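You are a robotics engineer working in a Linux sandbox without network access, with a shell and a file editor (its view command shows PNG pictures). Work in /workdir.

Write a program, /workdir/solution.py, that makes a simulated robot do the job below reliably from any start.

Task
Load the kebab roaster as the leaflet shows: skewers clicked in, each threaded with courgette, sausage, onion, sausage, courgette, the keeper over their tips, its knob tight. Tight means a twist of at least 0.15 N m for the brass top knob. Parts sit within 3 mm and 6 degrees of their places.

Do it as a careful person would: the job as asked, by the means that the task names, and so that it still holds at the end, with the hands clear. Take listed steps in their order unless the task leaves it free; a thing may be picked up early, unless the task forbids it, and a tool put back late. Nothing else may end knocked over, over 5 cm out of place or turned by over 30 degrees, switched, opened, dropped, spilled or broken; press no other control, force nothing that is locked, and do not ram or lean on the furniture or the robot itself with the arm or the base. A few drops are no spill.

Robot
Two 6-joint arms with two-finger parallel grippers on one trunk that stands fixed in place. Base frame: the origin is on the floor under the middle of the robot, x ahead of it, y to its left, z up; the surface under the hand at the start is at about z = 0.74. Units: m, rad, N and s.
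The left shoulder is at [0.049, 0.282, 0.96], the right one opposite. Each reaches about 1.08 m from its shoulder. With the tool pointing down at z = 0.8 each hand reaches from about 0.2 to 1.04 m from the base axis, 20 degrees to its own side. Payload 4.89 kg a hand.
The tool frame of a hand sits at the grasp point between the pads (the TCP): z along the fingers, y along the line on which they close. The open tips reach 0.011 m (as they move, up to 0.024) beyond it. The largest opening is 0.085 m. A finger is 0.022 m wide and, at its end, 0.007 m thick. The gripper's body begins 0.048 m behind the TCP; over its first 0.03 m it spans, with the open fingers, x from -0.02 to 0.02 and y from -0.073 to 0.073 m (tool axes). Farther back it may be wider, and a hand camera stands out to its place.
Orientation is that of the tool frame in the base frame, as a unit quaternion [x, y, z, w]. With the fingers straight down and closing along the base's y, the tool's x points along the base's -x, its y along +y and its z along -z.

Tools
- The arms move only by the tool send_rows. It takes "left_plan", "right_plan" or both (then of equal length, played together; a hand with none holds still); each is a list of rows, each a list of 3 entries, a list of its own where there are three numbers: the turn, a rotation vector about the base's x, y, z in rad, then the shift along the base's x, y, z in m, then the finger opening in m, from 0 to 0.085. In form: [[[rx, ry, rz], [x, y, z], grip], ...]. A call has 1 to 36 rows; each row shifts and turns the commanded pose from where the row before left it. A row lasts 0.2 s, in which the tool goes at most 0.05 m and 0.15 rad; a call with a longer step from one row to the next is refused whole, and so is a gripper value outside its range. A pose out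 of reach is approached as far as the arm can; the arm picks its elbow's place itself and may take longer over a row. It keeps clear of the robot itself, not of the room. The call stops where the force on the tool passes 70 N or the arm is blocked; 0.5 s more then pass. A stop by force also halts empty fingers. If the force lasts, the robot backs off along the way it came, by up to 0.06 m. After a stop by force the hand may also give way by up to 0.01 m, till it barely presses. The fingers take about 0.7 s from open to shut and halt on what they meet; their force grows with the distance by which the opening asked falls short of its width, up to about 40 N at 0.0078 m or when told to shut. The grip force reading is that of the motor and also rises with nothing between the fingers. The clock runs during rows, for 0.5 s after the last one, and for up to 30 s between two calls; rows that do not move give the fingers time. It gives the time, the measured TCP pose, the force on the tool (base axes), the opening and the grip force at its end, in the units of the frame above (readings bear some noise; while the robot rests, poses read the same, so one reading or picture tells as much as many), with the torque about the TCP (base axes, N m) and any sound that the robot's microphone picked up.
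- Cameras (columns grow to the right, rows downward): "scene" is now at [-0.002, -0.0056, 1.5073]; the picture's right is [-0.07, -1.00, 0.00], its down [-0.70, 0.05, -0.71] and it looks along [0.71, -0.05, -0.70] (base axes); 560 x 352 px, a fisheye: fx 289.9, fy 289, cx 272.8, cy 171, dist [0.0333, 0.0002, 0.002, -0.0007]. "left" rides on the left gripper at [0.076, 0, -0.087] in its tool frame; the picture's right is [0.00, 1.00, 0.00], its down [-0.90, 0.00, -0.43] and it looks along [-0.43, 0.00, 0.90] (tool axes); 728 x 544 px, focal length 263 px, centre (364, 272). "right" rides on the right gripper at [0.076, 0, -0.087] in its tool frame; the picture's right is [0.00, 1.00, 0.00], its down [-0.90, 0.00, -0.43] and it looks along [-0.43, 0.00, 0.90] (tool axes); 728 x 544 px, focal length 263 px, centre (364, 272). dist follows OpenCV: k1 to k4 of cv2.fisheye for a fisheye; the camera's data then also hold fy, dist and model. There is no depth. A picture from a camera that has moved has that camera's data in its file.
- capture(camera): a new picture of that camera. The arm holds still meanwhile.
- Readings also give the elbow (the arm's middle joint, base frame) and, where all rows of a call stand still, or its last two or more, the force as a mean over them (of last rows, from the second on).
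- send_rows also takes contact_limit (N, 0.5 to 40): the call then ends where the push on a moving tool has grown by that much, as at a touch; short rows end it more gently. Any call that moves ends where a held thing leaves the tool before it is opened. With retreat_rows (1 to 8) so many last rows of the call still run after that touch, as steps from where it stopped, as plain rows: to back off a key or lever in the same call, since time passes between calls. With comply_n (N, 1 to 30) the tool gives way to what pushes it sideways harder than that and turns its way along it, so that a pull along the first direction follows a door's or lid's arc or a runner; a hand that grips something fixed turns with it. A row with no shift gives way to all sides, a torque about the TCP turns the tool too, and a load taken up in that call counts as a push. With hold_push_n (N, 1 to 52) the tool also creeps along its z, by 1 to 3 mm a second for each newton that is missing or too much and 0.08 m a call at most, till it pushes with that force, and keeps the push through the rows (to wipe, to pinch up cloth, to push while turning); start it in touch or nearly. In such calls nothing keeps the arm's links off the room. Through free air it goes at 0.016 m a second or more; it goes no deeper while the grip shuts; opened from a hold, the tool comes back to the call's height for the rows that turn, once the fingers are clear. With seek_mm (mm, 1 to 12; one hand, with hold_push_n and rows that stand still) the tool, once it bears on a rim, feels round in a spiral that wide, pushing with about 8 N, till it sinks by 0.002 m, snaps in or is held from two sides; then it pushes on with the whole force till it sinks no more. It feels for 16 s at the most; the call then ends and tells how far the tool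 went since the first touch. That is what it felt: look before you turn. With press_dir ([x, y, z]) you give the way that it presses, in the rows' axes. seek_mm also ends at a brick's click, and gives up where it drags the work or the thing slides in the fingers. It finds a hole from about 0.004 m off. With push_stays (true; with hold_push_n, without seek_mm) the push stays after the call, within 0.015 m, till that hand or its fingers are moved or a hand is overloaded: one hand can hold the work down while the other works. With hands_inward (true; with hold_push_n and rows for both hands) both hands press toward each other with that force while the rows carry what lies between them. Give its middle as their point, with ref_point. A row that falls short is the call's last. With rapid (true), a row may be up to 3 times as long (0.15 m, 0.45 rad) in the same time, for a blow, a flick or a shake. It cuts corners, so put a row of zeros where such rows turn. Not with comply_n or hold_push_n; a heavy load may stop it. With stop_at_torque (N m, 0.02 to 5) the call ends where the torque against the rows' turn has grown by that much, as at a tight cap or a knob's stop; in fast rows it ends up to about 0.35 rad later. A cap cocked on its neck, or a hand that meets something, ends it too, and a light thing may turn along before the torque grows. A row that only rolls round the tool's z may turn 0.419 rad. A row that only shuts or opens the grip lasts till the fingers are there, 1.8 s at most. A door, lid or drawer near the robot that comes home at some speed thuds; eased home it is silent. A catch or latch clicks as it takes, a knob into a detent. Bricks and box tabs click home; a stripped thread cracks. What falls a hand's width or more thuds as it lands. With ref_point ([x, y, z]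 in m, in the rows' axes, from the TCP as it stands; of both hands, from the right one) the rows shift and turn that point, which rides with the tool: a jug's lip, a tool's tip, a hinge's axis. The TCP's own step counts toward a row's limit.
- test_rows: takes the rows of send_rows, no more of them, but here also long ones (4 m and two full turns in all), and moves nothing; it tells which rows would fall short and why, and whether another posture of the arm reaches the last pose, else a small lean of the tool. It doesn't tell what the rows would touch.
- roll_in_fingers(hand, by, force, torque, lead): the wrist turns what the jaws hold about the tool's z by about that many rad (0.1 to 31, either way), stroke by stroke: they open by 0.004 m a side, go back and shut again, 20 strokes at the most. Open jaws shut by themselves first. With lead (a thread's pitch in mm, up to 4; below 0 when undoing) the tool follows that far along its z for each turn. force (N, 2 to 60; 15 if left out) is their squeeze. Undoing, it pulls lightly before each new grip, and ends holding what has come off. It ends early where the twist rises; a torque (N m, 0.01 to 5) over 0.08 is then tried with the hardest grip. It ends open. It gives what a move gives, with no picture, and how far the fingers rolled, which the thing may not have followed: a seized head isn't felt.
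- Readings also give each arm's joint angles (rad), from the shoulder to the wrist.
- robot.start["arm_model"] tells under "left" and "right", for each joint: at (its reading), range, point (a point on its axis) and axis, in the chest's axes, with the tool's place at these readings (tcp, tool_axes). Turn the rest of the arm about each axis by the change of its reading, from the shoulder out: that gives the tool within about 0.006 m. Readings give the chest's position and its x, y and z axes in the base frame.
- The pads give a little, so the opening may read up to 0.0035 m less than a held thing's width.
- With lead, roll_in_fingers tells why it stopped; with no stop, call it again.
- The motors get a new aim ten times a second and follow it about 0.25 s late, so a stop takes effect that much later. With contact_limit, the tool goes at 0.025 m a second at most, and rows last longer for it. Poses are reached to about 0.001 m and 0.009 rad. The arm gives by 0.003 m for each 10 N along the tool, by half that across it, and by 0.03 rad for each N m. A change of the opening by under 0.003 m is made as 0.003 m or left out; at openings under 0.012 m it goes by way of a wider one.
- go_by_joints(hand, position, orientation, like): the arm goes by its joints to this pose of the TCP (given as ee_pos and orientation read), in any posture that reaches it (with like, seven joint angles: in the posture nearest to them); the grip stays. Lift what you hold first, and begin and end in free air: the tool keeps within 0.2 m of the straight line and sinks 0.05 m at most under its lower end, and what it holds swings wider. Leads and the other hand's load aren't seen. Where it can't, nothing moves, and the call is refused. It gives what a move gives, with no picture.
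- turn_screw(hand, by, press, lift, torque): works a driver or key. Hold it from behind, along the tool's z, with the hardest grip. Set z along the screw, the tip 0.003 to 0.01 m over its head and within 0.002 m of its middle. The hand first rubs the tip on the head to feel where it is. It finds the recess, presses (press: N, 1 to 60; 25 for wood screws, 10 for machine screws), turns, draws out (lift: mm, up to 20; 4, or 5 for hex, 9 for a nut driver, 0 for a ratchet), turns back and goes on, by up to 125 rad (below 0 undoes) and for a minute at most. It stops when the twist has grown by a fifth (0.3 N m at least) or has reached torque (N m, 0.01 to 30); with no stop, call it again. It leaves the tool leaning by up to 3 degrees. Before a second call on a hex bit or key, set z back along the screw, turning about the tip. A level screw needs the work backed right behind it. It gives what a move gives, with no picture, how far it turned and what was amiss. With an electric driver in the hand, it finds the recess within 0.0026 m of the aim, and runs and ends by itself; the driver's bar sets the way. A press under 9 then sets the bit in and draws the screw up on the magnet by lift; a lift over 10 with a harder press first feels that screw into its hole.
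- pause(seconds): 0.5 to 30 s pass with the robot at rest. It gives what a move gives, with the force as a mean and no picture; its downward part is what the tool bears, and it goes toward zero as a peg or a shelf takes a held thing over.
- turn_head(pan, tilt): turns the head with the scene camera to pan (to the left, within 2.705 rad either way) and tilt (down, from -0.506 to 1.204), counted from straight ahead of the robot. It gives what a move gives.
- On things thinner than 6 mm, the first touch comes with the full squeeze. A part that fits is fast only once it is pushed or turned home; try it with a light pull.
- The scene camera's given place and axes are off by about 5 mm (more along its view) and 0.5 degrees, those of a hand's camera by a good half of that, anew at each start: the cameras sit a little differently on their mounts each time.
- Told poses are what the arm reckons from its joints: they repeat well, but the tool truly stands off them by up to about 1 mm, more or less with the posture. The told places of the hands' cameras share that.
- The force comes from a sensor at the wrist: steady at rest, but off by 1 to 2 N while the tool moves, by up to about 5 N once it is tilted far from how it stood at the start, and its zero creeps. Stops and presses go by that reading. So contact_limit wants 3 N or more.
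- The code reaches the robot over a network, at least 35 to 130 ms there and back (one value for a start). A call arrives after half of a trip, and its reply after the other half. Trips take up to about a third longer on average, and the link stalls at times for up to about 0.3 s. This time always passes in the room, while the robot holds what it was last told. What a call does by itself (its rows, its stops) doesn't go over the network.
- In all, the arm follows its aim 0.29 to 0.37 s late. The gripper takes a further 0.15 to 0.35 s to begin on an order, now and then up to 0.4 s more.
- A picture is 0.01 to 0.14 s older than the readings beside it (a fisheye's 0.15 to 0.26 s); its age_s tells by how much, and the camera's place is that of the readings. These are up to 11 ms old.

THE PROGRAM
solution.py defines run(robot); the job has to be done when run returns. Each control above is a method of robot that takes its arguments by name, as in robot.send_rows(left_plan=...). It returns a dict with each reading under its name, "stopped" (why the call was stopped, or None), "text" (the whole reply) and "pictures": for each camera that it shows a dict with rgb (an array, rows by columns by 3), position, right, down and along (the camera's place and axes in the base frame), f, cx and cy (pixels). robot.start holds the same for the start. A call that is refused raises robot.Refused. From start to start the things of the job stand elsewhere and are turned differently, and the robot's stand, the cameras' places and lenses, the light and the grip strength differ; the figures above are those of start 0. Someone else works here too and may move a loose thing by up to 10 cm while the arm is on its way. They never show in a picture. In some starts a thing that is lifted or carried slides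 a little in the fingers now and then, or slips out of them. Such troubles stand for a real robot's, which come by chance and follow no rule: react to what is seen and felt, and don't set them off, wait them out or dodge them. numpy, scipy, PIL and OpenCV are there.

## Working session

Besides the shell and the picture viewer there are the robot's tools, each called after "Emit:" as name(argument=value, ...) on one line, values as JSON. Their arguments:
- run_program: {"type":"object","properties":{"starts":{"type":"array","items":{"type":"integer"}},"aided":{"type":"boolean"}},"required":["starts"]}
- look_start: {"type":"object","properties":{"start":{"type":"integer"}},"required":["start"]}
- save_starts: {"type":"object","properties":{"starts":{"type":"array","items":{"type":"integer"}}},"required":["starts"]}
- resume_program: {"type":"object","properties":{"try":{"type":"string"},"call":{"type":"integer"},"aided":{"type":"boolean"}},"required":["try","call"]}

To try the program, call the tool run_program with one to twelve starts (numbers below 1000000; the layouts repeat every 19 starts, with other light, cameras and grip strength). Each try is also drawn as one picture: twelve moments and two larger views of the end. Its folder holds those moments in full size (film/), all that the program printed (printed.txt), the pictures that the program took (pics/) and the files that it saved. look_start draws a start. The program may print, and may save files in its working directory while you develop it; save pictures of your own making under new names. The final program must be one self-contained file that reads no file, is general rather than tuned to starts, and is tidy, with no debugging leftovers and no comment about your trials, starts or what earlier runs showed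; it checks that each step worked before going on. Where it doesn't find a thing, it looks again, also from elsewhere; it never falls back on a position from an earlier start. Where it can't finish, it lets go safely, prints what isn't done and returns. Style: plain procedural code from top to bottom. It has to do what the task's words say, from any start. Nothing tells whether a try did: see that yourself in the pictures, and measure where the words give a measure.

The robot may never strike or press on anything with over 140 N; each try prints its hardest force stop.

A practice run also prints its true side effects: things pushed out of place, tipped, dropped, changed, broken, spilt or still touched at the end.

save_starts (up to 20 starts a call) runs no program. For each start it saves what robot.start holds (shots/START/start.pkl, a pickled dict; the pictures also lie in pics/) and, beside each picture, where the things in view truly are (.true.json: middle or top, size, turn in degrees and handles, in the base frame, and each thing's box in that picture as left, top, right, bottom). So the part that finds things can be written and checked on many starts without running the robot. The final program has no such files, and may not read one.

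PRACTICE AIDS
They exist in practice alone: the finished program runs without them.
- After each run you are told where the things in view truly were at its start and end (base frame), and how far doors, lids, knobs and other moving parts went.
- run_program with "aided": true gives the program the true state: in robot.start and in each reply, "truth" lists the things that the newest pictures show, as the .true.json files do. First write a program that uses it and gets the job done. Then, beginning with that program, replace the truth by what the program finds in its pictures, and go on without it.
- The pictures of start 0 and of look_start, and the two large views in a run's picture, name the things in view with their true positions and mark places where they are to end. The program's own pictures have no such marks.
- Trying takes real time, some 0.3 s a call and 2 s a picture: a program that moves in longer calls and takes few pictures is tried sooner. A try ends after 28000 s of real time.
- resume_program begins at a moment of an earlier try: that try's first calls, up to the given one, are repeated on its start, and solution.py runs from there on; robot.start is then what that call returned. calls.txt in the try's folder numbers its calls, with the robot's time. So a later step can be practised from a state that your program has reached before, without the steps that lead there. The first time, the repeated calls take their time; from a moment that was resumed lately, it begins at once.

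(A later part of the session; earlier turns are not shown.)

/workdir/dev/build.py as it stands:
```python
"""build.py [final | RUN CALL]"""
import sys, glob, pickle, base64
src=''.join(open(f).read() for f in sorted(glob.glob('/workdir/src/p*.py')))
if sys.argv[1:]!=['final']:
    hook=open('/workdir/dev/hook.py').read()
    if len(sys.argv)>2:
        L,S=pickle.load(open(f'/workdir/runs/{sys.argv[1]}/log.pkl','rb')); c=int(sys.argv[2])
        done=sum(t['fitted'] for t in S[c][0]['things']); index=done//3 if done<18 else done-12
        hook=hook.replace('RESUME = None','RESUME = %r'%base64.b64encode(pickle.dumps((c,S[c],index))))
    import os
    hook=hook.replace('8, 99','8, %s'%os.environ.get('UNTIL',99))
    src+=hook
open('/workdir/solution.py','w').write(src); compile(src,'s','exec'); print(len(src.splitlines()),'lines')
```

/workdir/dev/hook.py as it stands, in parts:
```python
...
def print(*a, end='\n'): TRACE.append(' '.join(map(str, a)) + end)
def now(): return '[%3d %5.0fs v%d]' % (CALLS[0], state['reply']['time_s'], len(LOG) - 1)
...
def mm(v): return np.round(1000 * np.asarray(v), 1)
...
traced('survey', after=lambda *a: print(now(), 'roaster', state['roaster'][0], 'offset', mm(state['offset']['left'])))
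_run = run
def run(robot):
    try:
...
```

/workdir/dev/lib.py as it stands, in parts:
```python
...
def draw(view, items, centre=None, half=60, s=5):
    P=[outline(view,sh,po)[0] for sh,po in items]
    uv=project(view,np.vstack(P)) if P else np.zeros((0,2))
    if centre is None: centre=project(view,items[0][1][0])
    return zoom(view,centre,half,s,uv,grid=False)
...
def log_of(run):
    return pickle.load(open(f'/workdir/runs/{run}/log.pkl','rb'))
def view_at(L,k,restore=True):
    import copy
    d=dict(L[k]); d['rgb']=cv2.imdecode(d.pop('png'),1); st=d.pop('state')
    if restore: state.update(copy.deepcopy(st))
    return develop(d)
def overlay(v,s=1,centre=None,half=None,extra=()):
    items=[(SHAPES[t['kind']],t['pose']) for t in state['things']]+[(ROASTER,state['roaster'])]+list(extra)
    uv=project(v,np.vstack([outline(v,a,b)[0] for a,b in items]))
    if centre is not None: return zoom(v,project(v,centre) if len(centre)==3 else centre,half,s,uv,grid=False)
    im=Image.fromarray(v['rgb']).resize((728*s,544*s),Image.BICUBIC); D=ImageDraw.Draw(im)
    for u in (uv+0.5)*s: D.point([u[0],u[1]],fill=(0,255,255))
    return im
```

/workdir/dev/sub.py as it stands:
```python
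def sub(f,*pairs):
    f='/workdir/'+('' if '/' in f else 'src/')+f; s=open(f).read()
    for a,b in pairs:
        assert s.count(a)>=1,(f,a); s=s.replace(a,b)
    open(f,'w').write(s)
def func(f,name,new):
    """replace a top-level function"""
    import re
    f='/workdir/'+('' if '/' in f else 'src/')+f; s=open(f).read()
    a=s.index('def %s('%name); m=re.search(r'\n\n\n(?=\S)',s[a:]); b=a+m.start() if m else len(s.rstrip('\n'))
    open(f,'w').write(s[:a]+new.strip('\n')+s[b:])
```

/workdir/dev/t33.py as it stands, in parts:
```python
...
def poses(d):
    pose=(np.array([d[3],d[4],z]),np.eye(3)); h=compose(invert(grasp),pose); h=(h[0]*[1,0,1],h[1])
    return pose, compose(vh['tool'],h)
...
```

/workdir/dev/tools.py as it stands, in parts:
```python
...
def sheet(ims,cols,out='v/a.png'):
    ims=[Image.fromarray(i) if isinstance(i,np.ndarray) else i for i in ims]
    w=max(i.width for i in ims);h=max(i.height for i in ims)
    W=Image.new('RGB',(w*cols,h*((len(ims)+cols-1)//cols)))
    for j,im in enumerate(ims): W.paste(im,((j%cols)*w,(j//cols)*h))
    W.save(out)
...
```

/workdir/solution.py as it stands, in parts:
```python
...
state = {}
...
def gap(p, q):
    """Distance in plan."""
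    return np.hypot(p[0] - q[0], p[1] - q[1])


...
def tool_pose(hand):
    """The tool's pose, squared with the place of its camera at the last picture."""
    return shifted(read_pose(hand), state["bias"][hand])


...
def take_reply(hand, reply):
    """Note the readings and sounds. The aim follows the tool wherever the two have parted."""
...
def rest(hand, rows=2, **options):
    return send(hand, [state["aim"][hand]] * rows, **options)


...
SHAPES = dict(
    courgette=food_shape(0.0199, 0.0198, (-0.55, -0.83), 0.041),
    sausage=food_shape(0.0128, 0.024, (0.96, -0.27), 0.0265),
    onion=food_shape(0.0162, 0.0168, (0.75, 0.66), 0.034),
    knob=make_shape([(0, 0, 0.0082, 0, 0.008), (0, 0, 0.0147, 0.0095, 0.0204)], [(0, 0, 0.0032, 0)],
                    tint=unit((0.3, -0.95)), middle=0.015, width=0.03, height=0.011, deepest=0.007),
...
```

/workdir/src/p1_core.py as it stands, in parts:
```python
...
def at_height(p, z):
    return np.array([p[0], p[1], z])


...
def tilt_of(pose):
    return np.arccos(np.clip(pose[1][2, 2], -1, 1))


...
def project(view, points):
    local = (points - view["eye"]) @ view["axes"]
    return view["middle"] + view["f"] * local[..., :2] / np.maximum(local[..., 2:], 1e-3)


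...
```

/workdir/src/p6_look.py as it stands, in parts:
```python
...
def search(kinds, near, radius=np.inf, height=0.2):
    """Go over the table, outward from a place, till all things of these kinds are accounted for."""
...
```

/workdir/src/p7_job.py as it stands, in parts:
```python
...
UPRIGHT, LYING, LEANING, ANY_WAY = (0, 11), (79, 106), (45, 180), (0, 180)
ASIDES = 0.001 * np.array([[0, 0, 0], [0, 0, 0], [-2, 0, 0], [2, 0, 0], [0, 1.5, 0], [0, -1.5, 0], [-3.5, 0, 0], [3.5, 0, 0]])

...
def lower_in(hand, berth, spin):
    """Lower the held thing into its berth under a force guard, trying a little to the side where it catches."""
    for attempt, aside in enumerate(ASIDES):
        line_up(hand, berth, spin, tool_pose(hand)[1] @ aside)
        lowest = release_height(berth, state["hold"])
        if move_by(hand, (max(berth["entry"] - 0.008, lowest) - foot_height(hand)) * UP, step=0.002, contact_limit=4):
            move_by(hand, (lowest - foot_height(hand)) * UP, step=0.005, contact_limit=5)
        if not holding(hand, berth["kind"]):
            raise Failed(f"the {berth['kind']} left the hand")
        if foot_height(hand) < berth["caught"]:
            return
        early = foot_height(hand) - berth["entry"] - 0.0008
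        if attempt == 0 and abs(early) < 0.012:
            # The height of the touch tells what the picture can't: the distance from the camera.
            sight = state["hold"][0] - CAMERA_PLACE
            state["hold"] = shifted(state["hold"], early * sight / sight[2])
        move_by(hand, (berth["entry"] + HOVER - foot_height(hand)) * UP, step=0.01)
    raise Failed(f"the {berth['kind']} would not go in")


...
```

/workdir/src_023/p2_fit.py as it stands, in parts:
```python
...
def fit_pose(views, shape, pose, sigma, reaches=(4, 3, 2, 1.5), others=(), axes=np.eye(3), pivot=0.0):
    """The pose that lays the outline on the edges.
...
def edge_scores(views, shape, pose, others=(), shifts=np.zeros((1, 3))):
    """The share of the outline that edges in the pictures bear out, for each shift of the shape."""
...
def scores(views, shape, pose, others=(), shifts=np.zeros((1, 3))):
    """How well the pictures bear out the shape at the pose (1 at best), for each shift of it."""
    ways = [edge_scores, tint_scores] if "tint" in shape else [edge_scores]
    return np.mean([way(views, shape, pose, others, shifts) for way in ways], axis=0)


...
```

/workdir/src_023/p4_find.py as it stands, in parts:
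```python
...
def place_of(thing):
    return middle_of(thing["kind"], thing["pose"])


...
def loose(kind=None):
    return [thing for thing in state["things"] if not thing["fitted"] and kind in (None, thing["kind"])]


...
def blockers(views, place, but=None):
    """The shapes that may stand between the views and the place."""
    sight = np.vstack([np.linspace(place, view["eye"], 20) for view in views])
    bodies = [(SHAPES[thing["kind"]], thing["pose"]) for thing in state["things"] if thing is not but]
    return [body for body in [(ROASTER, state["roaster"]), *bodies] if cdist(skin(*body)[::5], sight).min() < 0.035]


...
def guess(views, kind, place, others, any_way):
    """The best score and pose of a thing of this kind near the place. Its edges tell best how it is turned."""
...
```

View /workdir/v/a.png

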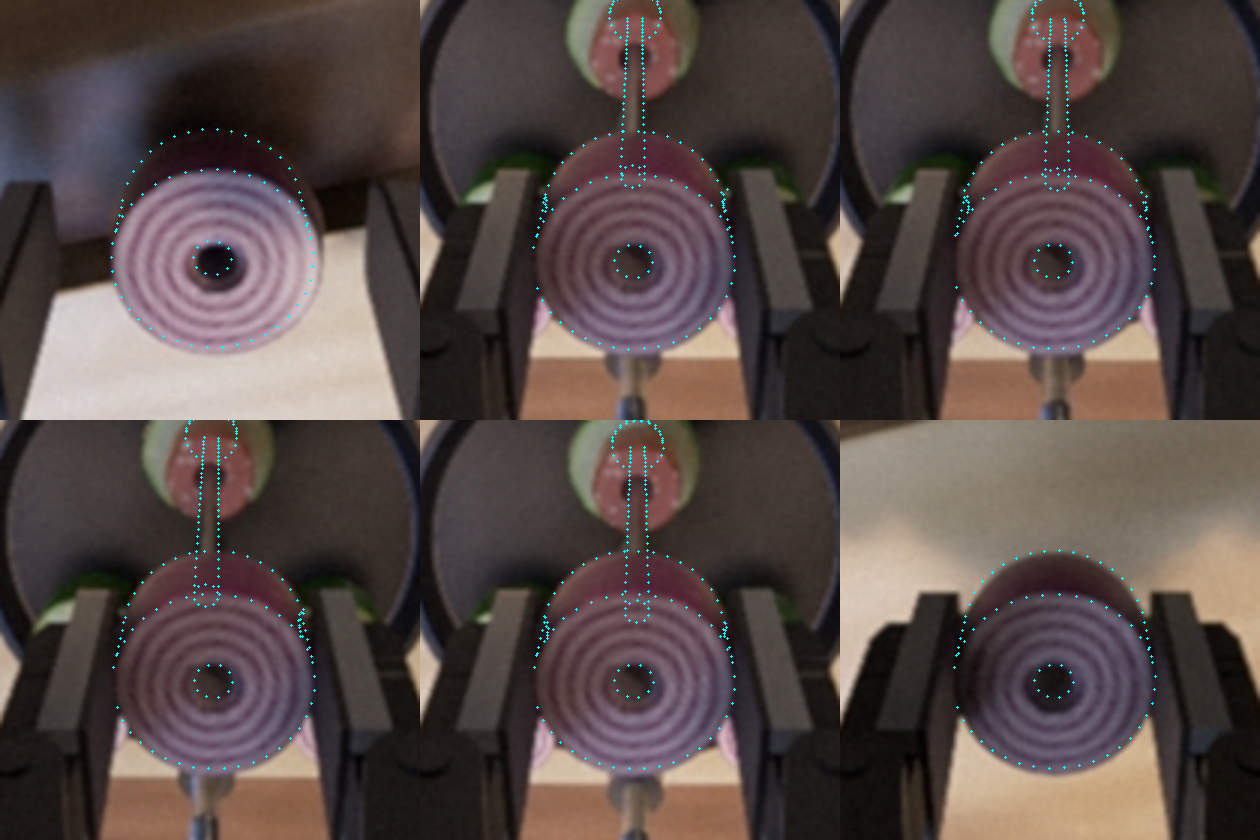

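```bash
cd /workdir && cat > dev/pokes.py <<'EOF'
import re,glob,sys,collections
C=collections.defaultdict(collections.Counter); rows=[]
for f in sorted(glob.glob('runs/%s_*/trace.txt'%sys.argv[1])):
    kind=None;n=0;zs=[]
    for l in open(f):
        m=re.search(r'CARRY (\w+)',l)
        if m: kind=m[1]
        m=re.search(r' pick (\w+) .*tilt (\d+)',l)
        if m: n=0;zs=[];hand=m[1];tilt=m[2]
        m=re.search(r"contact_limit': 4\} stopped in row (\d+).* z (\S+)",l)
        if m and float(m[2])>0.85: n+=1;zs.append(m[2])
        m=re.search(r'lowered .*yaw (\S+) lean (\d+)',l)
        if m:
            C[kind][n]+=1
            if n>1: rows.append((f[5:17],kind,hand,'tilt',tilt,'yaw',m[1],'lean',m[2],zs))
for k in C: print(k,sorted(C[k].items()))
for r in rows: print(*r)
EOF
python3 dev/pokes.py '02[0138]'
```

```text
skewer [(0, 103), (1, 1)]
courgette [(0, 168), (1, 27)]
sausage [(0, 187), (1, 8), (3, 1)]
onion [(0, 91), (1, 6), (2, 1), (3, 1)]
keeper [(0, 29), (3, 3)]
knob [(0, 29), (1, 4)]
020_start33/ onion right tilt 0 yaw 1 lean 2 ['0.9282', '0.9279']
023_start34/ keeper left tilt 0 yaw -29 lean 2 ['0.9420', '0.9465', '0.9475']
023_start38/ keeper left tilt 0 yaw 8 lean 8 ['0.9452', '0.9456', '0.9463']
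028_start101 onion right tilt 0 yaw 1 lean 2 ['0.9271', '0.9270', '0.9287']
028_start101 keeper left tilt 0 yaw 38 lean 1 ['0.9454', '0.9458', '0.9466']
028_start103 sausage right tilt 0 yaw 0 lean 2 ['0.9295', '0.9294', '0.9300']
```

```bash
cd /workdir && cat > dev/ed.py <<'EOF'
import sys; sys.path.insert(0,'dev')
from sub import *
sub('p7_job.py',
('ASIDES = 0.001 * np.array([[0, 0, 0], [0, 0, 0], [-2, 0, 0], [2, 0, 0], [0, 1.5, 0], [0, -1.5, 0], [-3.5, 0, 0], [3.5, 0, 0]])',
 'ASIDES = 0.001 * np.array([(0, 0), (0, 0), (1.8, 0), (-1.8, 0), (1, 1.4), (1, -1.4), (-1, 1.4), (-1, -1.4), (3.5, 0), (-3.5, 0)])'),
('tool_pose(hand)[1] @ aside','tool_pose(hand)[1][:, :2] @ aside'))
sub('dev/hook.py',('_run = run\n','''DROP = {}
_send = send
def send(hand, poses, **options):
    """practice: let the load fall on its way to the roaster"""
    load = state['load']; f = sys._getframe(1); names = []
    while f and len(names) < 4: names.append(f.f_code.co_name); f = f.f_back
    if DROP and load and names[1:3] == ['travel', 'bring_in'] and gap(poses[-1][0], state['roaster'][0]) < 0.09 and poses[-1][0][2] > 0.85:
        rng = np.random.default_rng(int(state['reply']['time_s'] * 1000))
        if rng.random() < DROP.get(load['kind'], 0):
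            near = [k for k, p in enumerate(poses) if gap(p[0], state['roaster'][0]) < DROP['within']]
            k = max(int(rng.choice(near[:-1] or near)) - 2, 1); grip = state['grip'][hand]
            steps = [[Rotation.from_matrix(b[1] @ a[1].T).as_rotvec().tolist(), (b[0] - a[0]).tolist(), grip if j < k else SHAPES[load['kind']]['width'] + 0.012]
                     for j, (a, b) in enumerate(zip([state['aim'][hand], *poses], poses[:k + 4]))]
            for first in range(0, len(steps), 36): reply = state['robot'].send_rows(**{hand + '_plan': steps[first:first + 36]})
            state['aim'][hand] = poses[len(steps) - 1]; take_reply(hand, reply); rest(hand, 3)
            print(now(), 'DROPPED', load['kind'], 'over', mm(poses[min(k + 2, len(poses) - 1)][0] - state['roaster'][0]))
            return False
    return _send(hand, poses, **options)
_run = run
'''))
sub('dev/build.py',("    src+=hook\n","""    if 'DROP' in os.environ: hook=hook.replace('DROP = {}','DROP = dict(%s)'%os.environ['DROP']).replace('= 2500, 8,','= 7000, 45,')
    src+=hook
"""))
EOF
python3 dev/ed.py && DROP="courgette=0.45,sausage=0.45,onion=0.45,keeper=0.6,knob=0.6,within=0.12" python3 dev/build.py && grep -n "^T_MAX\|^DROP" solution.py
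```

```text
1670 lines
1568:T_MAX, MISHAPS, UNTIL = 7000, 45, 99
1638:DROP = dict(courgette=0.45,sausage=0.45,onion=0.45,keeper=0.6,knob=0.6,within=0.12)
```

Emit:
run_program(starts=[104,107,110,111])

```text
start 104: the program ran to its end; ended at 1741 s after 714 calls; force stops 0; side effects: none; picture: runs/029_start104/film.png
truly, at the start (base frame, m): courgette round middle [0.538, 0.249, 0.762], turned -137.0 degrees; courgette round middle [0.787, 0.238, 0.762], turned -167.0 degrees; courgette round middle [0.602, 0.071, 0.762], turned -69.0 degrees; sausage chunk middle [0.697, -0.496, 0.764], turned -178.0 degrees; sausage chunk middle [0.711, -0.444, 0.764], turned 23.0 degrees; sausage chunk middle [0.546, -0.248, 0.764], turned -21.0 degrees; red onion round middle [0.575, -0.119, 0.76], turned 69.0 degrees; red onion round middle [0.564, -0.05, 0.76], turned 165.0 degrees; red onion round middle [0.694, -0.291, 0.76], turned -34.0 degrees; sausage chunk middle [0.749, -0.397, 0.764], turned 88.0 degrees; sausage chunk middle [0.557, -0.374, 0.764], turned -45.0 degrees; sausage chunk middle [0.836, -0.356, 0.764], turned -32.0 degrees; courgette round middle [0.513, 0.365, 0.757], turned 21.0 degrees; courgette round middle [0.737, 0.336, 0.762], turned -166.0 degrees; courgette round middle [0.672, 0.056, 0.762], turned -176.0 degrees; three-armed keeper middle [0.672, 0.192, 0.759], turned -11.0 degrees
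truly, at the end (base frame, m): courgette round middle [0.709, -0.037, 0.78], turned 70.0 degrees; courgette round middle [0.683, -0.071, 0.789], turned -160.0 degrees; courgette round middle [0.754, -0.112, 0.789], turned -106.0 degrees; sausage chunk middle [0.683, -0.071, 0.811], turned 129.0 degrees; sausage chunk middle [0.755, -0.113, 0.852], turned 117.0 degrees; sausage chunk middle [0.754, -0.029, 0.811], turned 22.0 degrees; red onion round middle [0.755, -0.113, 0.831], turned -154.0 degrees; red onion round middle [0.682, -0.071, 0.832], turned 167.0 degrees; red onion round middle [0.755, -0.029, 0.832], turned -5.0 degrees; sausage chunk middle [0.755, -0.029, 0.852], turned -144.0 degrees; sausage chunk middle [0.754, -0.113, 0.811], turned -74.0 degrees; sausage chunk middle [0.682, -0.07, 0.852], turned 16.0 degrees; courgette round middle [0.755, -0.028, 0.789], turned 97.0 degrees; courgette round middle [0.755, -0.113, 0.874], turned 138.0 degrees; courgette round middle [0.759, -0.063, 0.781], turned -151.0 degrees; three-armed keeper middle [0.672, 0.192, 0.759], turned -11.0 degrees
 its way.
Trying again: the hand was stopped on its way.

Trying again: the hand was stopped on its way.
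Trying again: the hand was stopped on its way.
Trying again: no courgette can be gripped.
Trying again: no courgette can be gripped.
Trying again: no courgette can be gripped.
Trying again: no courgette can be gripped.
Trying again: no courgette can be gripped.
Trying again: no courgette can be gripped.
Trying again: no courgette can be gripped.
Trying again: no courgette can be gripped.
Trying again: no courgette can be gripped.
Trying again: no courgette can be gripped.
Stopped: 2 of the courgette places are still empty. Not done: courgette, keeper, knob.
[714  1741s v203] END cpu 1412

start 107: the program ran to its end; ended at 2282 s after 947 calls; force stops 0; side effects: none; picture: runs/029_start107/film.png
truly, at the start (base frame, m): courgette round middle [0.544, 0.314, 0.762], turned -14.0 degrees; courgette round middle [0.575, 0.102, 0.762], turned 177.0 degrees; courgette round middle [0.535, 0.239, 0.762], turned 20.0 degrees; sausage chunk middle [0.734, -0.124, 0.764], turned -1.0 degrees; sausage chunk middle [0.689, -0.134, 0.764], turned 16.0 degrees; sausage chunk middle [0.752, -0.244, 0.764], turned 32.0 degrees; red onion round middle [0.512, -0.004, 0.755], turned 68.0 degrees; red onion round middle [0.596, -0.004, 0.76], turned -139.0 degrees; red onion round middle [0.623, 0.322, 0.76], turned -155.0 degrees; sausage chunk middle [0.649, -0.332, 0.764], turned -104.0 degrees; sausage chunk middle [0.665, -0.051, 0.764], turned -75.0 degrees; sausage chunk middle [0.566, -0.136, 0.764], turned -25.0 degrees; courgette round middle [0.858, 0.338, 0.757], turned -111.0 degrees; courgette round middle [0.752, 0.474, 0.762], turned 119.0 degrees; courgette round middle [0.669, 0.225, 0.762], turned 78.0 degrees; three-armed keeper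 middle [0.749, 0.371, 0.759], turned 104.0 degrees
truly, at the end (base frame, m): courgette round middle [0.756, 0.123, 0.789], turned -32.0 degrees; courgette round middle [0.755, 0.039, 0.874], turned 178.0 degrees; courgette round middle [0.682, 0.08, 0.874], turned -140.0 degrees; sausage chunk middle [0.755, 0.038, 0.852], turned 77.0 degrees; sausage chunk middle [0.756, 0.121, 0.852], turned 77.0 degrees; sausage chunk middle [0.683, 0.081, 0.852], turned 76.0 degrees; red onion round middle [0.754, 0.039, 0.831], turned 167.0 degrees; red onion round middle [0.684, 0.08, 0.831], turned -163.0 degrees; red onion round middle [0.756, 0.121, 0.831], turned -147.0 degrees; sausage chunk middle [0.684, 0.08, 0.811], turned -109.0 degrees; sausage chunk middle [0.755, 0.123, 0.811], turned -179.0 degrees; sausage chunk middle [0.756, 0.038, 0.811], turned -57.0 degrees; courgette round middle [0.755, 0.123, 0.874], turned 178.0 degrees; courgette round middle [0.684, 0.08, 0.789], turned 178.0 degrees; courgette round middle [0.756, 0.04, 0.789], turned 143.0 degrees; three-armed keeper middle [0.708, 0.114, 0.77], turned -81.0 degrees
ped on its way.
Trying again: the hand was stopped on its way.
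Trying again: the hand was stopped on its way.
Trying again: the hand was stopped on its way.
Trying again: no keeper can be gripped.
Trying again: no keeper can be gripped.
Trying again: no keeper can be gripped.
Trying again: no keeper can be gripped.
Trying again: no keeper can be gripped.
Trying again: no keeper can be gripped.
Trying again: no keeper can be gripped.
Trying again: no keeper can be gripped.
Trying again: no keeper can be gripped.
Trying again: no keeper can be gripped.
Trying again: no keeper can be gripped.
Stopped: 1 of the keeper places are still empty. Not done: keeper, knob.
[947  2282s v277] END cpu 843

start 110: the program ran to its end; ended at 2254 s after 870 calls; force stops 0; side effects: none; picture: runs/029_start110/film.png
truly, at the start (base frame, m): courgette round middle [0.603, 0.307, 0.762], turned 151.0 degrees; courgette round middle [0.526, 0.209, 0.762], turned -79.0 degrees; courgette round middle [0.465, 0.119, 0.758], turned 104.0 degrees; sausage chunk middle [0.542, -0.21, 0.764], turned -37.0 degrees; sausage chunk middle [0.459, -0.209, 0.757], turned -88.0 degrees; sausage chunk middle [0.811, -0.318, 0.757], turned -168.0 degrees; red onion round middle [0.794, -0.194, 0.76], turned -106.0 degrees; red onion round middle [0.652, 0.17, 0.76], turned -46.0 degrees; red onion round middle [0.535, -0.001, 0.76], turned 51.0 degrees; sausage chunk middle [0.647, -0.206, 0.764], turned -71.0 degrees; sausage chunk middle [0.67, -0.408, 0.764], turned -28.0 degrees; sausage chunk middle [0.477, -0.516, 0.757], turned -19.0 degrees; courgette round middle [0.697, 0.353, 0.762], turned 48.0 degrees; courgette round middle [0.601, 0.098, 0.762], turned -118.0 degrees; courgette round middle [0.756, 0.152, 0.762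], turned -86.0 degrees; three-armed keeper middle [0.747, 0.259, 0.759], turned -179.0 degrees
truly, at the end (base frame, m): courgette round middle [0.704, -0.027, 0.789], turned -180.0 degrees; courgette round middle [0.641, 0.064, 0.769], turned 75.0 degrees; courgette round middle [0.465, 0.119, 0.758], turned 104.0 degrees; sausage chunk middle [0.661, -0.086, 0.772], turned -170.0 degrees; sausage chunk middle [0.506, -0.165, 0.766], turned -114.0 degrees; sausage chunk middle [0.631, -0.07, 0.835], turned 83.0 degrees; red onion round middle [0.705, -0.112, 0.832], turned -85.0 degrees; red onion round middle [0.704, -0.029, 0.832], turned -149.0 degrees; red onion round middle [0.632, -0.07, 0.856], turned 78.0 degrees; sausage chunk middle [0.704, -0.029, 0.811], turned 149.0 degrees; sausage chunk middle [0.704, -0.111, 0.811], turned -55.0 degrees; sausage chunk middle [0.633, -0.07, 0.811], turned -116.0 degrees; courgette round middle [0.704, -0.111, 0.789], turned 152.0 degrees; courgette round middle [0.631, -0.07, 0.789], turned -86.0 degrees; courgette round middle [0.756, 0.152, 0.762], turned -86.0 degrees; three-armed keeper middle [0.747, 0.259, 0.759], turned -179.0 degrees

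Trying again: the skewer is not where it was.


Trying again: the hand was stopped on its way.
Trying again: the hand was stopped on its way.
Trying again: the hand was stopped on its way.
Trying again: the hand was stopped on its way.
Trying again: the hand was stopped on its way.
Trying again: the hand was stopped on its way.
Trying again: the hand was stopped on its way.
Trying again: the hand was stopped on its way.
Trying again: the hand was stopped on its way.
Trying again: the hand was stopped on its way.
Trying again: the onion is not in its place.
Stopped: no onion was found. Not done: onion, sausage, courgette, keeper, knob.
[870  2254s v303] END cpu 713

start 111: the program ran to its end; ended at 1575 s after 627 calls; force stops 0; side effects: none; picture: runs/029_start111/film.png
truly, at the start (base frame, m): courgette round middle [0.471, 0.435, 0.762], turned -69.0 degrees; courgette round middle [0.541, 0.31, 0.762], turned 86.0 degrees; courgette round middle [0.44, 0.238, 0.762], turned -162.0 degrees; sausage chunk middle [0.543, -0.098, 0.764], turned -29.0 degrees; sausage chunk middle [0.721, -0.178, 0.764], turned 39.0 degrees; sausage chunk middle [0.607, -0.362, 0.764], turned 16.0 degrees; red onion round middle [0.632, -0.241, 0.76], turned -61.0 degrees; red onion round middle [0.472, 0.013, 0.76], turned -56.0 degrees; red onion round middle [0.528, 0.233, 0.76], turned 84.0 degrees; sausage chunk middle [0.555, -0.254, 0.764], turned -179.0 degrees; sausage chunk middle [0.771, -0.26, 0.753], turned 94.0 degrees; sausage chunk middle [0.441, -0.179, 0.764], turned -75.0 degrees; courgette round middle [0.636, 0.429, 0.762], turned -138.0 degrees; courgette round middle [0.74, 0.264, 0.762], turned 94.0 degrees; courgette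 round middle [0.455, 0.334, 0.762], turned 141.0 degrees; three-armed keeper middle [0.451, 0.127, 0.759], turned -122.0 degrees
truly, at the end (base frame, m): courgette round middle [0.654, 0.072, 0.789], turned -104.0 degrees; courgette round middle [0.654, -0.012, 0.789], turned 24.0 degrees; courgette round middle [0.536, 0.099, 0.762], turned -128.0 degrees; sausage chunk middle [0.619, -0.013, 0.773], turned -3.0 degrees; sausage chunk middle [0.658, 0.039, 0.774], turned -80.0 degrees; sausage chunk middle [0.582, 0.03, 0.811], turned 14.0 degrees; red onion round middle [0.655, -0.011, 0.832], turned 99.0 degrees; red onion round middle [0.655, 0.072, 0.832], turned 4.0 degrees; red onion round middle [0.583, 0.03, 0.832], turned 49.0 degrees; sausage chunk middle [0.654, 0.071, 0.811], turned -147.0 degrees; sausage chunk middle [0.655, 0.071, 0.852], turned -76.0 degrees; sausage chunk middle [0.655, -0.011, 0.811], turned -105.0 degrees; courgette round middle [0.582, 0.03, 0.789], turned -129.0 degrees; courgette round middle [0.74, 0.264, 0.762], turned 94.0 degrees; courgette round middle [0.599, 0.139, 0.762], turned 59.0 degrees; three-armed keeper middle [0.451, 0.127, 0.759], turned -122.0 degrees
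 its way.

Trying again: the hand was stopped on its way.
Trying again: the hand was stopped on its way.
Trying again: the hand was stopped on its way.
Trying again: the hand was stopped on its way.


Trying again: the hand was stopped on its way.
Trying again: no sausage can be gripped.
Trying again: no sausage can be gripped.
Trying again: no sausage can be gripped.
Trying again: no sausage can be gripped.
Trying again: no sausage can be gripped.
Trying again: no sausage can be gripped.
Trying again: no sausage can be gripped.
Trying again: no sausage can be gripped.
Stopped: 2 of the sausage places are still empty. Not done: sausage, courgette, keeper, knob.
[627  1575s v179] END cpu 945
```

```bash
cd /workdir && for s in 104 107 110 111; do echo "== $s"; grep -E "DROPPED|found \[\(|lost|in place.*False|missing \{'" runs/029_start$s/trace.txt | sed -E 's/ +/ /g; s/\[ ?([0-9]+) [0-9]+s (v[0-9]+)\]/\1 \2/' | uniq -f2 | cut -c1-130 | head -34; done
```

```text
== 104
113 v33 lost courgette [0.5132 0.3649 0.7572]
120 v36 found [('courgette', [0.526, 0.45, 0.75], 0)] missing {}
170 v46 DROPPED courgette over [-47.6 0.1 187.4]
177 v49 found [('courgette', [0.663, -0.023, 0.779], 1)] missing {}
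186 v51 DROPPED courgette over [-37.7 78.1 170. ]
193 v54 found [] missing {'courgette': 1}
193 v54 in place courgette False 0.05
201 v57 found [('courgette', [0.762, 0.039, 0.761], 0)] missing {}
323 v82 DROPPED onion over [-82.7 29.2 112.2]
331 v85 found [('onion', [0.627, -0.043, 0.762], 8)] missing {}
372 v94 DROPPED onion over [-48.1 0.3 186.5]
379 v97 found [('onion', [0.602, -0.034, 0.76], 0)] missing {}
411 v103 DROPPED sausage over [ 17.9 -89.2 188.3]
419 v106 found [('sausage', [0.745, -0.175, 0.764], 0)] missing {}
429 v108 DROPPED sausage over [ 24. -42.2 186.9]
437 v111 found [('sausage', [0.739, -0.279, 0.765], 89)] missing {}
453 v116 DROPPED sausage over [ 39.2 -87.3 147.7]
461 v119 found [('sausage', [0.511, -0.165, 0.755], 48)] missing {}
467 v122 lost sausage [ 0.5114 -0.1653 0.7549]
474 v125 found [('sausage', [0.774, -0.175, 0.764], 0)] missing {}
484 v127 DROPPED sausage over [ 29.6 -45. 196.9]
491 v130 found [('sausage', [0.819, -0.212, 0.765], 90)] missing {}
533 v142 found [('sausage', [0.591, -0.069, 0.764], 0)] missing {}
601 v158 DROPPED courgette over [ 23.8 -41.8 206.9]
608 v161 found [('courgette', [0.76, -0.062, 0.781], 89)] missing {}
644 v170 DROPPED courgette over [ 3.7 45.3 212.6]
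651 v173 found [('courgette', [0.709, -0.035, 0.781], 89)] missing {}
== 107
148 v39 DROPPED courgette over [ 24. -42. 207.5]
155 v42 found [('courgette', [0.643, 0.138, 0.771], 32)] missing {}
171 v47 DROPPED courgette over [-91.8 -0.8 187.2]
179 v50 found [('courgette', [0.627, 0.083, 0.771], 34)] missing {}
196 v55 DROPPED courgette over [ 23.8 17. 206.8]
203 v58 found [('courgette', [0.76, 0.193, 0.762], 1)] missing {}
257 v71 lost sausage [ 0.5654 -0.1363 0.7644]
257 v71 found [('sausage', [0.568, -0.191, 0.764], 0)] missing {}
352 v92 DROPPED onion over [ 23.9 -41.8 188.1]
360 v95 found [('onion', [0.704, 0.027, 0.771], 9)] missing {}
401 v107 found [('onion', [0.705, 0.028, 0.771], 13)] missing {}
425 v115 found [('onion', [0.706, 0.028, 0.771], 15)] missing {}
447 v123 found [('onion', [0.705, 0.029, 0.771], 12)] missing {}
470 v131 found [('onion', [0.705, 0.029, 0.771], 13)] missing {}
543 v151 DROPPED sausage over [ 23.4 -112.5 81.7]
551 v154 found [('sausage', [0.752, -0.076, 0.764], 0)] missing {}
560 v156 DROPPED sausage over [ 24. -42. 186.9]
568 v159 found [('sausage', [0.743, -0.047, 0.766], 89)] missing {}
587 v164 DROPPED sausage over [ 24.5 -42. 186.8]
698 v191 DROPPED courgette over [ 51.1 97.6 187.7]
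706 v194 found [('courgette', [0.785, 0.192, 0.761], 0)] missing {}
737 v200 DROPPED courgette over [-55.2 -16.5 207.7]
744 v203 found [('courgette', [0.577, -0.005, 0.761], 0)] missing {}
773 v209 DROPPED courgette over [-49. 0.1 182. ]
780 v212 found [] missing {'courgette': 1}
780 v212 in place courgette False 0.11
786 v215 found [('courgette', [0.533, 0.256, 0.773], 90)] missing {}
822 v226 DROPPED courgette over [-72.3 -15.3 188.7]
829 v229 found [('courgette', [0.623, 0.043, 0.762], 0)] missing {}
838 v231 DROPPED courgette over [-61.9 -7.7 188.8]
845 v234 found [('courgette', [0.594, 0.034, 0.761], 0)] missing {}
855 v236 DROPPED courgette over [-48.4 0. 185.6]
862 v239 found [] missing {'courgette': 1}
872 v241 DROPPED keeper over [ -0.2 -0.1 211. ]
== 110
135 v39 DROPPED courgette over [ 24.2 41.6 186.8]
142 v42 found [('courgette', [0.641, 0.064, 0.768], 22)] missing {}
235 v68 DROPPED sausage over [ 24.4 -41.5 187.2]
242 v71 found [('sausage', [0.662, -0.087, 0.773], 0)] missing {}
290 v81 DROPPED sausage over [-48.2 -0.2 188.9]
297 v84 found [('sausage', [0.506, -0.166, 0.764], 89)] missing {}
313 v89 DROPPED sausage over [-47.9 -0.2 188.8]
320 v92 found [] missing {'sausage': 1}
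375 v112 DROPPED sausage over [-52.1 -0.2 199.1]
382 v115 found [('sausage', [0.648, -0.125, 0.773], 0)] missing {'sausage': 1}
388 v118 found [] missing {'sausage': 1}
456 v140 DROPPED onion over [-88.8 32.6 188.3]
463 v143 found [('onion', [0.577, -0.029, 0.76], 0)] missing {'sausage': 1}
469 v146 found [] missing {'sausage': 1}
540 v167 DROPPED onion over [ 66.1 -79.6 155.3]
547 v170 found [('onion', [0.761, -0.164, 0.764], 14)] missing {'sausage': 1}
553 v173 found [] missing {'sausage': 1}
587 v187 DROPPED onion over [ 54.7 -69.3 188.6]
594 v190 found [('onion', [0.785, -0.174, 0.76], 0), ('sausage', [0.463, -0.114, 0.755], 49)] missing {}
604 v192 DROPPED onion over [ 24.2 -41.8 186.4]
612 v195 found [] missing {'onion': 1}
612 v195 in place onion False 0.23
623 v197 DROPPED onion over [-70. 17.1 188.6]
630 v200 lost sausage [ 0.4627 -0.1142 0.7554]
630 v200 found [('onion', [0.543, -0.019, 0.76], 0)] missing {'sausage': 1}
636 v203 found [] missing {'sausage': 1}
692 v222 in place onion False 0.07
698 v225 found [] missing {'sausage': 1, 'onion': 1}
698 v225 in place onion False 0.21
704 v228 found [] missing {'sausage': 1, 'onion': 1}
== 111
123 v32 DROPPED courgette over [-17.3 96.8 152. ]
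131 v35 found [('courgette', [0.6, 0.138, 0.763], 6)] missing {}
184 v48 DROPPED courgette over [-95.8 69.4 67.7]
192 v51 found [('courgette', [0.536, 0.098, 0.763], 9)] missing {}
296 v75 DROPPED onion over [ 5.7 64.6 188.7]
303 v78 found [('onion', [0.612, 0.098, 0.774], 20)] missing {}
342 v87 DROPPED onion over [ 22.6 -56.1 188.2]
350 v90 found [('onion', [0.653, -0.102, 0.76], 0)] missing {}
360 v92 DROPPED onion over [ 24.1 -89.3 185.1]
367 v95 found [('onion', [0.654, -0.073, 0.768], 31)] missing {}
421 v110 DROPPED onion over [-48.2 0.1 187.9]
428 v113 found [('onion', [0.492, 0.011, 0.759], 0)] missing {}
438 v115 DROPPED onion over [-48.2 0.1 186.5]
445 v118 found [] missing {'onion': 1}
457 v120 DROPPED sausage over [ -4.1 -63.4 188.2]
465 v123 found [('sausage', [0.619, -0.014, 0.773], 89)] missing {}
482 v128 DROPPED sausage over [ 24.5 -41.9 187.8]
489 v131 found [('sausage', [0.603, -0.157, 0.764], 89)] missing {}
568 v152 DROPPED sausage over [ 23.9 -41.8 187.7]
576 v155 found [('sausage', [0.659, 0.039, 0.773], 90)] missing {}
```

```bash
cd /workdir && python3 dev/tr.py 029_start107 385 450 | cut -c1-165 | grep -v "RECOVER\|CARRY"; grep -h -A3 "found \[\] missing {'" runs/029_*/trace.txt | grep "in place" | awk '{print $(NF-2), $NF}' | tr '\n' ';'
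```

```text
[385 775s v102] in place onion True 0.75
[385 775s v102] pick left (0.6973 0.0246 0.7949 yaw 62 lean 25) tilt 13 play 0.011
[388 799s v103] refit onion [0.701 0.025 0.772] True edge 0.34 moved [-2.5 -2.2 -0.1]
[392 805s v104] held open 0.0325 grip 7.4 F [1. 1.2 4.6]
[392 805s v104] set down
 [393] send_rows {} row 3: the held thing left the tool [] z 0.8519 F [1.2, 1.4, 1.8] SLIP onion [0.6944, 0.0216] from roaster 0.068 of 3
Trying again: the hand was stopped as it rose.
[401 820s v107] found [('onion', [0.705, 0.028, 0.771], 13)] missing {}
[407 834s v110] inspected onion [0.7046 0.0275 0.7717] tilt 15
[407 834s v110] pick left (0.6974 0.0256 0.7948 yaw 63 lean 25) tilt 15 play 0.011
[410 858s v111] refit onion [0.703 0.026 0.772] True edge 0.35 moved [-1.9 -1.8 -0.1]
[414 863s v112] refit onion [0.701 0.024 0.772] True edge 0.35 moved [-1.7 -1.9 -0. ]
[416 865s v112] held open 0.0317 grip 5.3 F [1.4 1.5 4. ]
[416 865s v112] set down
 [417] send_rows {} row 3: the held thing left the tool [] z 0.8456 F [1.6, 0.7, 0.8] SLIP onion [0.6936, 0.0214] from roaster 0.069 of 3
Trying again: the hand was stopped as it rose.
[425 881s v115] found [('onion', [0.706, 0.028, 0.771], 15)] missing {}
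[431 895s v118] inspected onion [0.7056 0.0274 0.7715] tilt 15
[431 895s v118] pick left (0.6984 0.0253 0.7945 yaw 63 lean 26) tilt 15 play 0.011
[434 919s v119] refit onion [0.703 0.025 0.771] True edge 0.33 moved [-2.1 -2.3 -0.1]
[437 923s v120] refit onion [0.703 0.025 0.771] True edge 0.38 moved [-0.3 0.1 -0.1]
[438 925s v120] held open 0.0312 grip 5.7 F [ 0.1 -0.4 5.7]
[438 925s v120] set down
 [439] send_rows {} row 4: the held thing left the tool [] z 0.8815 F [1.4, 0.7, 1.4] SLIP onion [0.6953, 0.0225] from roaster 0.067 of 4
Trying again: the hand was stopped as it rose.
[447 941s v123] found [('onion', [0.705, 0.029, 0.771], 12)] missing {}
courgette 0.05;courgette 0.11;courgette 0.76;sausage 0.59;onion 0.23;onion 0.72;onion 0.21;onion 0.76;
```

```bash
cd /workdir && cat > dev/grips.py <<'EOF'
import re,glob,sys,collections,numpy as np
C=collections.defaultdict(list)
for f in sorted(glob.glob('runs/%s_*/trace.txt'%sys.argv[1])):
    for l in open(f):
        m=re.search(r'CARRY (\w+)',l)
        if m: kind=m[1]
        m=re.search(r'held open (\S+) grip (\S+)',l)
        if m: C[kind].append((float(m[1]),float(m[2])))
for k,v in C.items(): print(k,len(v),np.percentile(v,[0,1,5,50,95,100],axis=0).T.round(4).tolist())
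EOF
python3 dev/grips.py '02[01389]'
cat > dev/t.py <<'EOF'
import sys; sys.path.insert(0,'dev')
from lib import *
ims=[]
for run,k in (('029_start107',103),('029_start107',112),('029_start107',246),('029_start104',175),('029_start111',157),('029_start110',73)):
    L,S=log_of(run); view_at(L,k+1); v=view_at(L,k if k in(103,112) else k-3,False)
    ims.append(overlay(v,2,at_height(state['roaster'][0],0.78),110) if k not in (103,112) else overlay(v,2,place_of(min(loose('onion'),key=lambda t:gap(t['pose'][0],v['tool'][0]))),110))
sheet(ims,3)
EOF
python3 dev/t.py
```

```text
skewer 121 [[0.0047, 0.0047, 0.0047, 0.0048, 0.005, 0.005], [25.8, 26.1, 27.3, 33.7, 38.7, 39.9]]
courgette 232 [[0.0391, 0.0392, 0.0392, 0.0399, 0.0403, 0.0409], [7.4, 7.693, 8.555, 11.6, 15.39, 17.9]]
sausage 269 [[0.0243, 0.0243, 0.0244, 0.0251, 0.0256, 0.0257], [6.5, 7.268, 7.9, 10.7, 14.26, 16.0]]
onion 131 [[0.0312, 0.0317, 0.0331, 0.0339, 0.0344, 0.0347], [5.3, 5.73, 11.85, 16.0, 21.95, 23.7]]
keeper 34 [[0.0203, 0.0203, 0.0203, 0.0213, 0.0221, 0.0221], [28.8, 29.361, 30.63, 36.65, 41.635, 42.8]]
knob 39 [[0.0288, 0.0289, 0.0292, 0.0296, 0.0301, 0.0308], [28.4, 28.932, 30.43, 36.0, 41.82, 43.1]]Traceback (most recent call last):
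  File "/workdir/dev/t.py", line 6, in <module>
    ims.append(overlay(v,2,at_height(state['roaster'][0],0.78),110) if k not in (103,112) else overlay(v,2,place_of(min(loose('onion'),key=lambda t:gap(t['pose'][0],v['tool'][0]))),110))
                                                                                                                    ~~~^^^^^^^^^^^^^^^^^^^^^^^^^^^^^^^^^^^^^^^^^^^^^^^^^^^^^^^^^^^^
ValueError: min() iterable argument is empty
```

View /workdir/v/a.png

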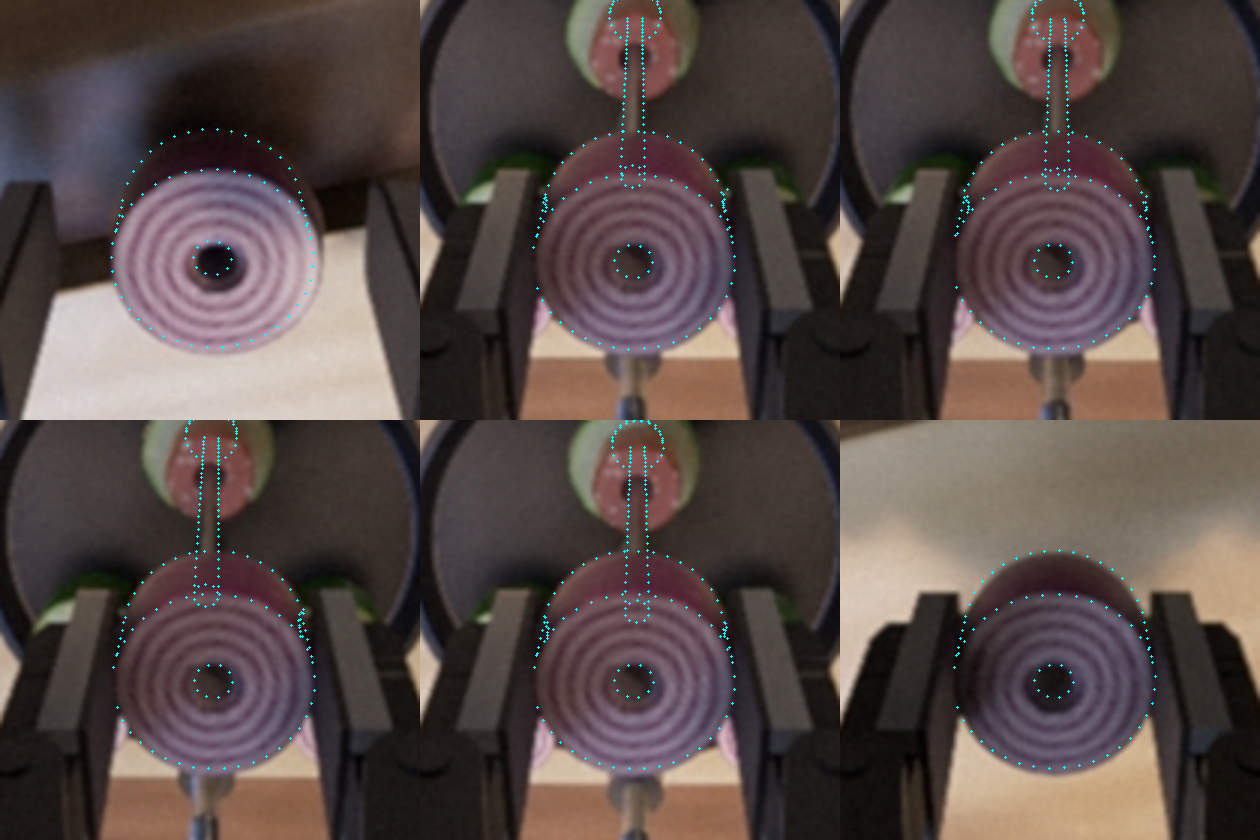

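```bash
cd /workdir && cat > dev/t.py <<'EOF'
import sys; sys.path.insert(0,'dev')
from lib import *
ims=[]
for run,k,j in (('029_start107',103,104),('029_start107',112,112),('029_start107',246,243),('029_start104',175,172),('029_start111',157,154),('029_start110',73,70)):
    L,S=log_of(run); view_at(L,k); v=view_at(L,j,False)
    t=min(loose(),key=lambda t:gap(t['pose'][0],state['roaster'][0])); print(run,t['kind'],place_of(t)-state['roaster'][0],np.degrees(tilt_of(t['pose'])))
    ims.append(draw(v,[(SHAPES[u['kind']],u['pose']) for u in loose() if gap(u['pose'][0],state['roaster'][0])<0.1],project(v,place_of(t)),100,2))
sheet(ims,3)
EOF
python3 dev/t.py
```

```text
029_start107 onion [-0.0264 -0.0525  0.0198] 13.28989494095538
029_start107 onion [-0.0276 -0.0538  0.0198] 14.348666303496403
029_start107 keeper [-0.0104  0.036   0.0194] 0.8970304734872213
029_start104 courgette [0.0277 0.0071 0.03  ] 90.78117578124296
029_start111 sausage [0.0282 0.009  0.0218] 89.71427899209637
029_start110 sausage [-0.0188 -0.0171  0.0215] 0.024370093591572852
```

View /workdir/v/a.png

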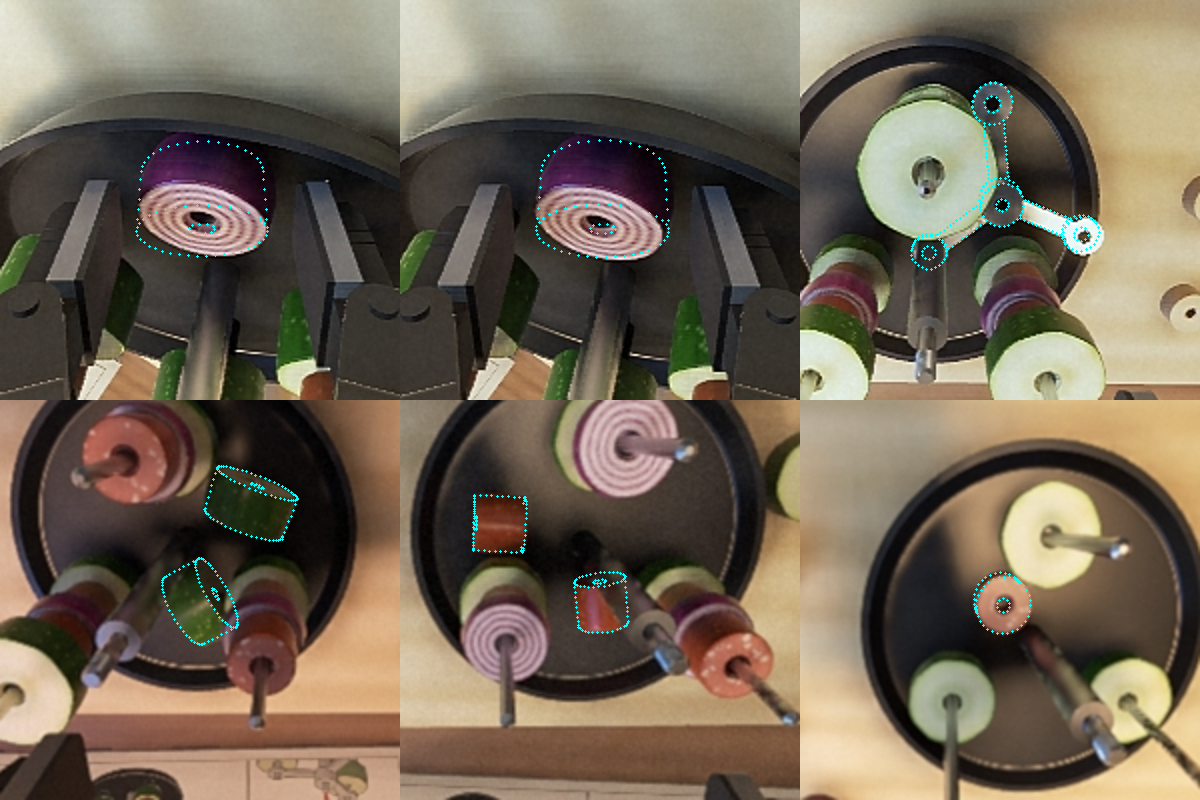

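```bash
cd /workdir && cat > dev/t.py <<'EOF'
import sys; sys.path.insert(0,'dev')
from lib import *
L,S=log_of('029_start107'); view_at(L,111); V=[view_at(L,k,False) for k in (108,109,110)]
t=loose('onion')[0]; place=place_of(t); o=blockers(V,place,t); sh=SHAPES['onion']
s,p=guess(V,'onion',place,o,True); print(s,p[0]-state['roaster'][0],np.degrees(tilt_of(p)),edge_scores(V,sh,p,o))
s2,q=guess(V,'onion',place,o,False); print(s2,q[0]-state['roaster'][0],np.degrees(tilt_of(q)),edge_scores(V,sh,q,o))
r=fit_pose(V,sh,q,[0.004,0.004,0.003,0.2,0.2,0.2],(4,3,2,2,1.5),o,pivot=sh['middle']); print(scores(V,sh,r,o),r[0]-state['roaster'][0],np.degrees(tilt_of(r)),edge_scores(V,sh,r,o))
sheet([draw(v,[(sh,x)],project(v,place),35,4) for x in (p,q) for v in V],3)
EOF
python3 dev/t.py
```

```text
0.5926420995535973 [-0.0245 -0.0538  0.012 ] 15.438491414634242 [0.7829]Traceback (most recent call last):
  File "/workdir/dev/t.py", line 6, in <module>
    s2,q=guess(V,'onion',place,o,False); print(s2,q[0]-state['roaster'][0],np.degrees(tilt_of(q)),edge_scores(V,sh,q,o))
                                                  ~^^^
TypeError: 'NoneType' object is not subscriptable
```

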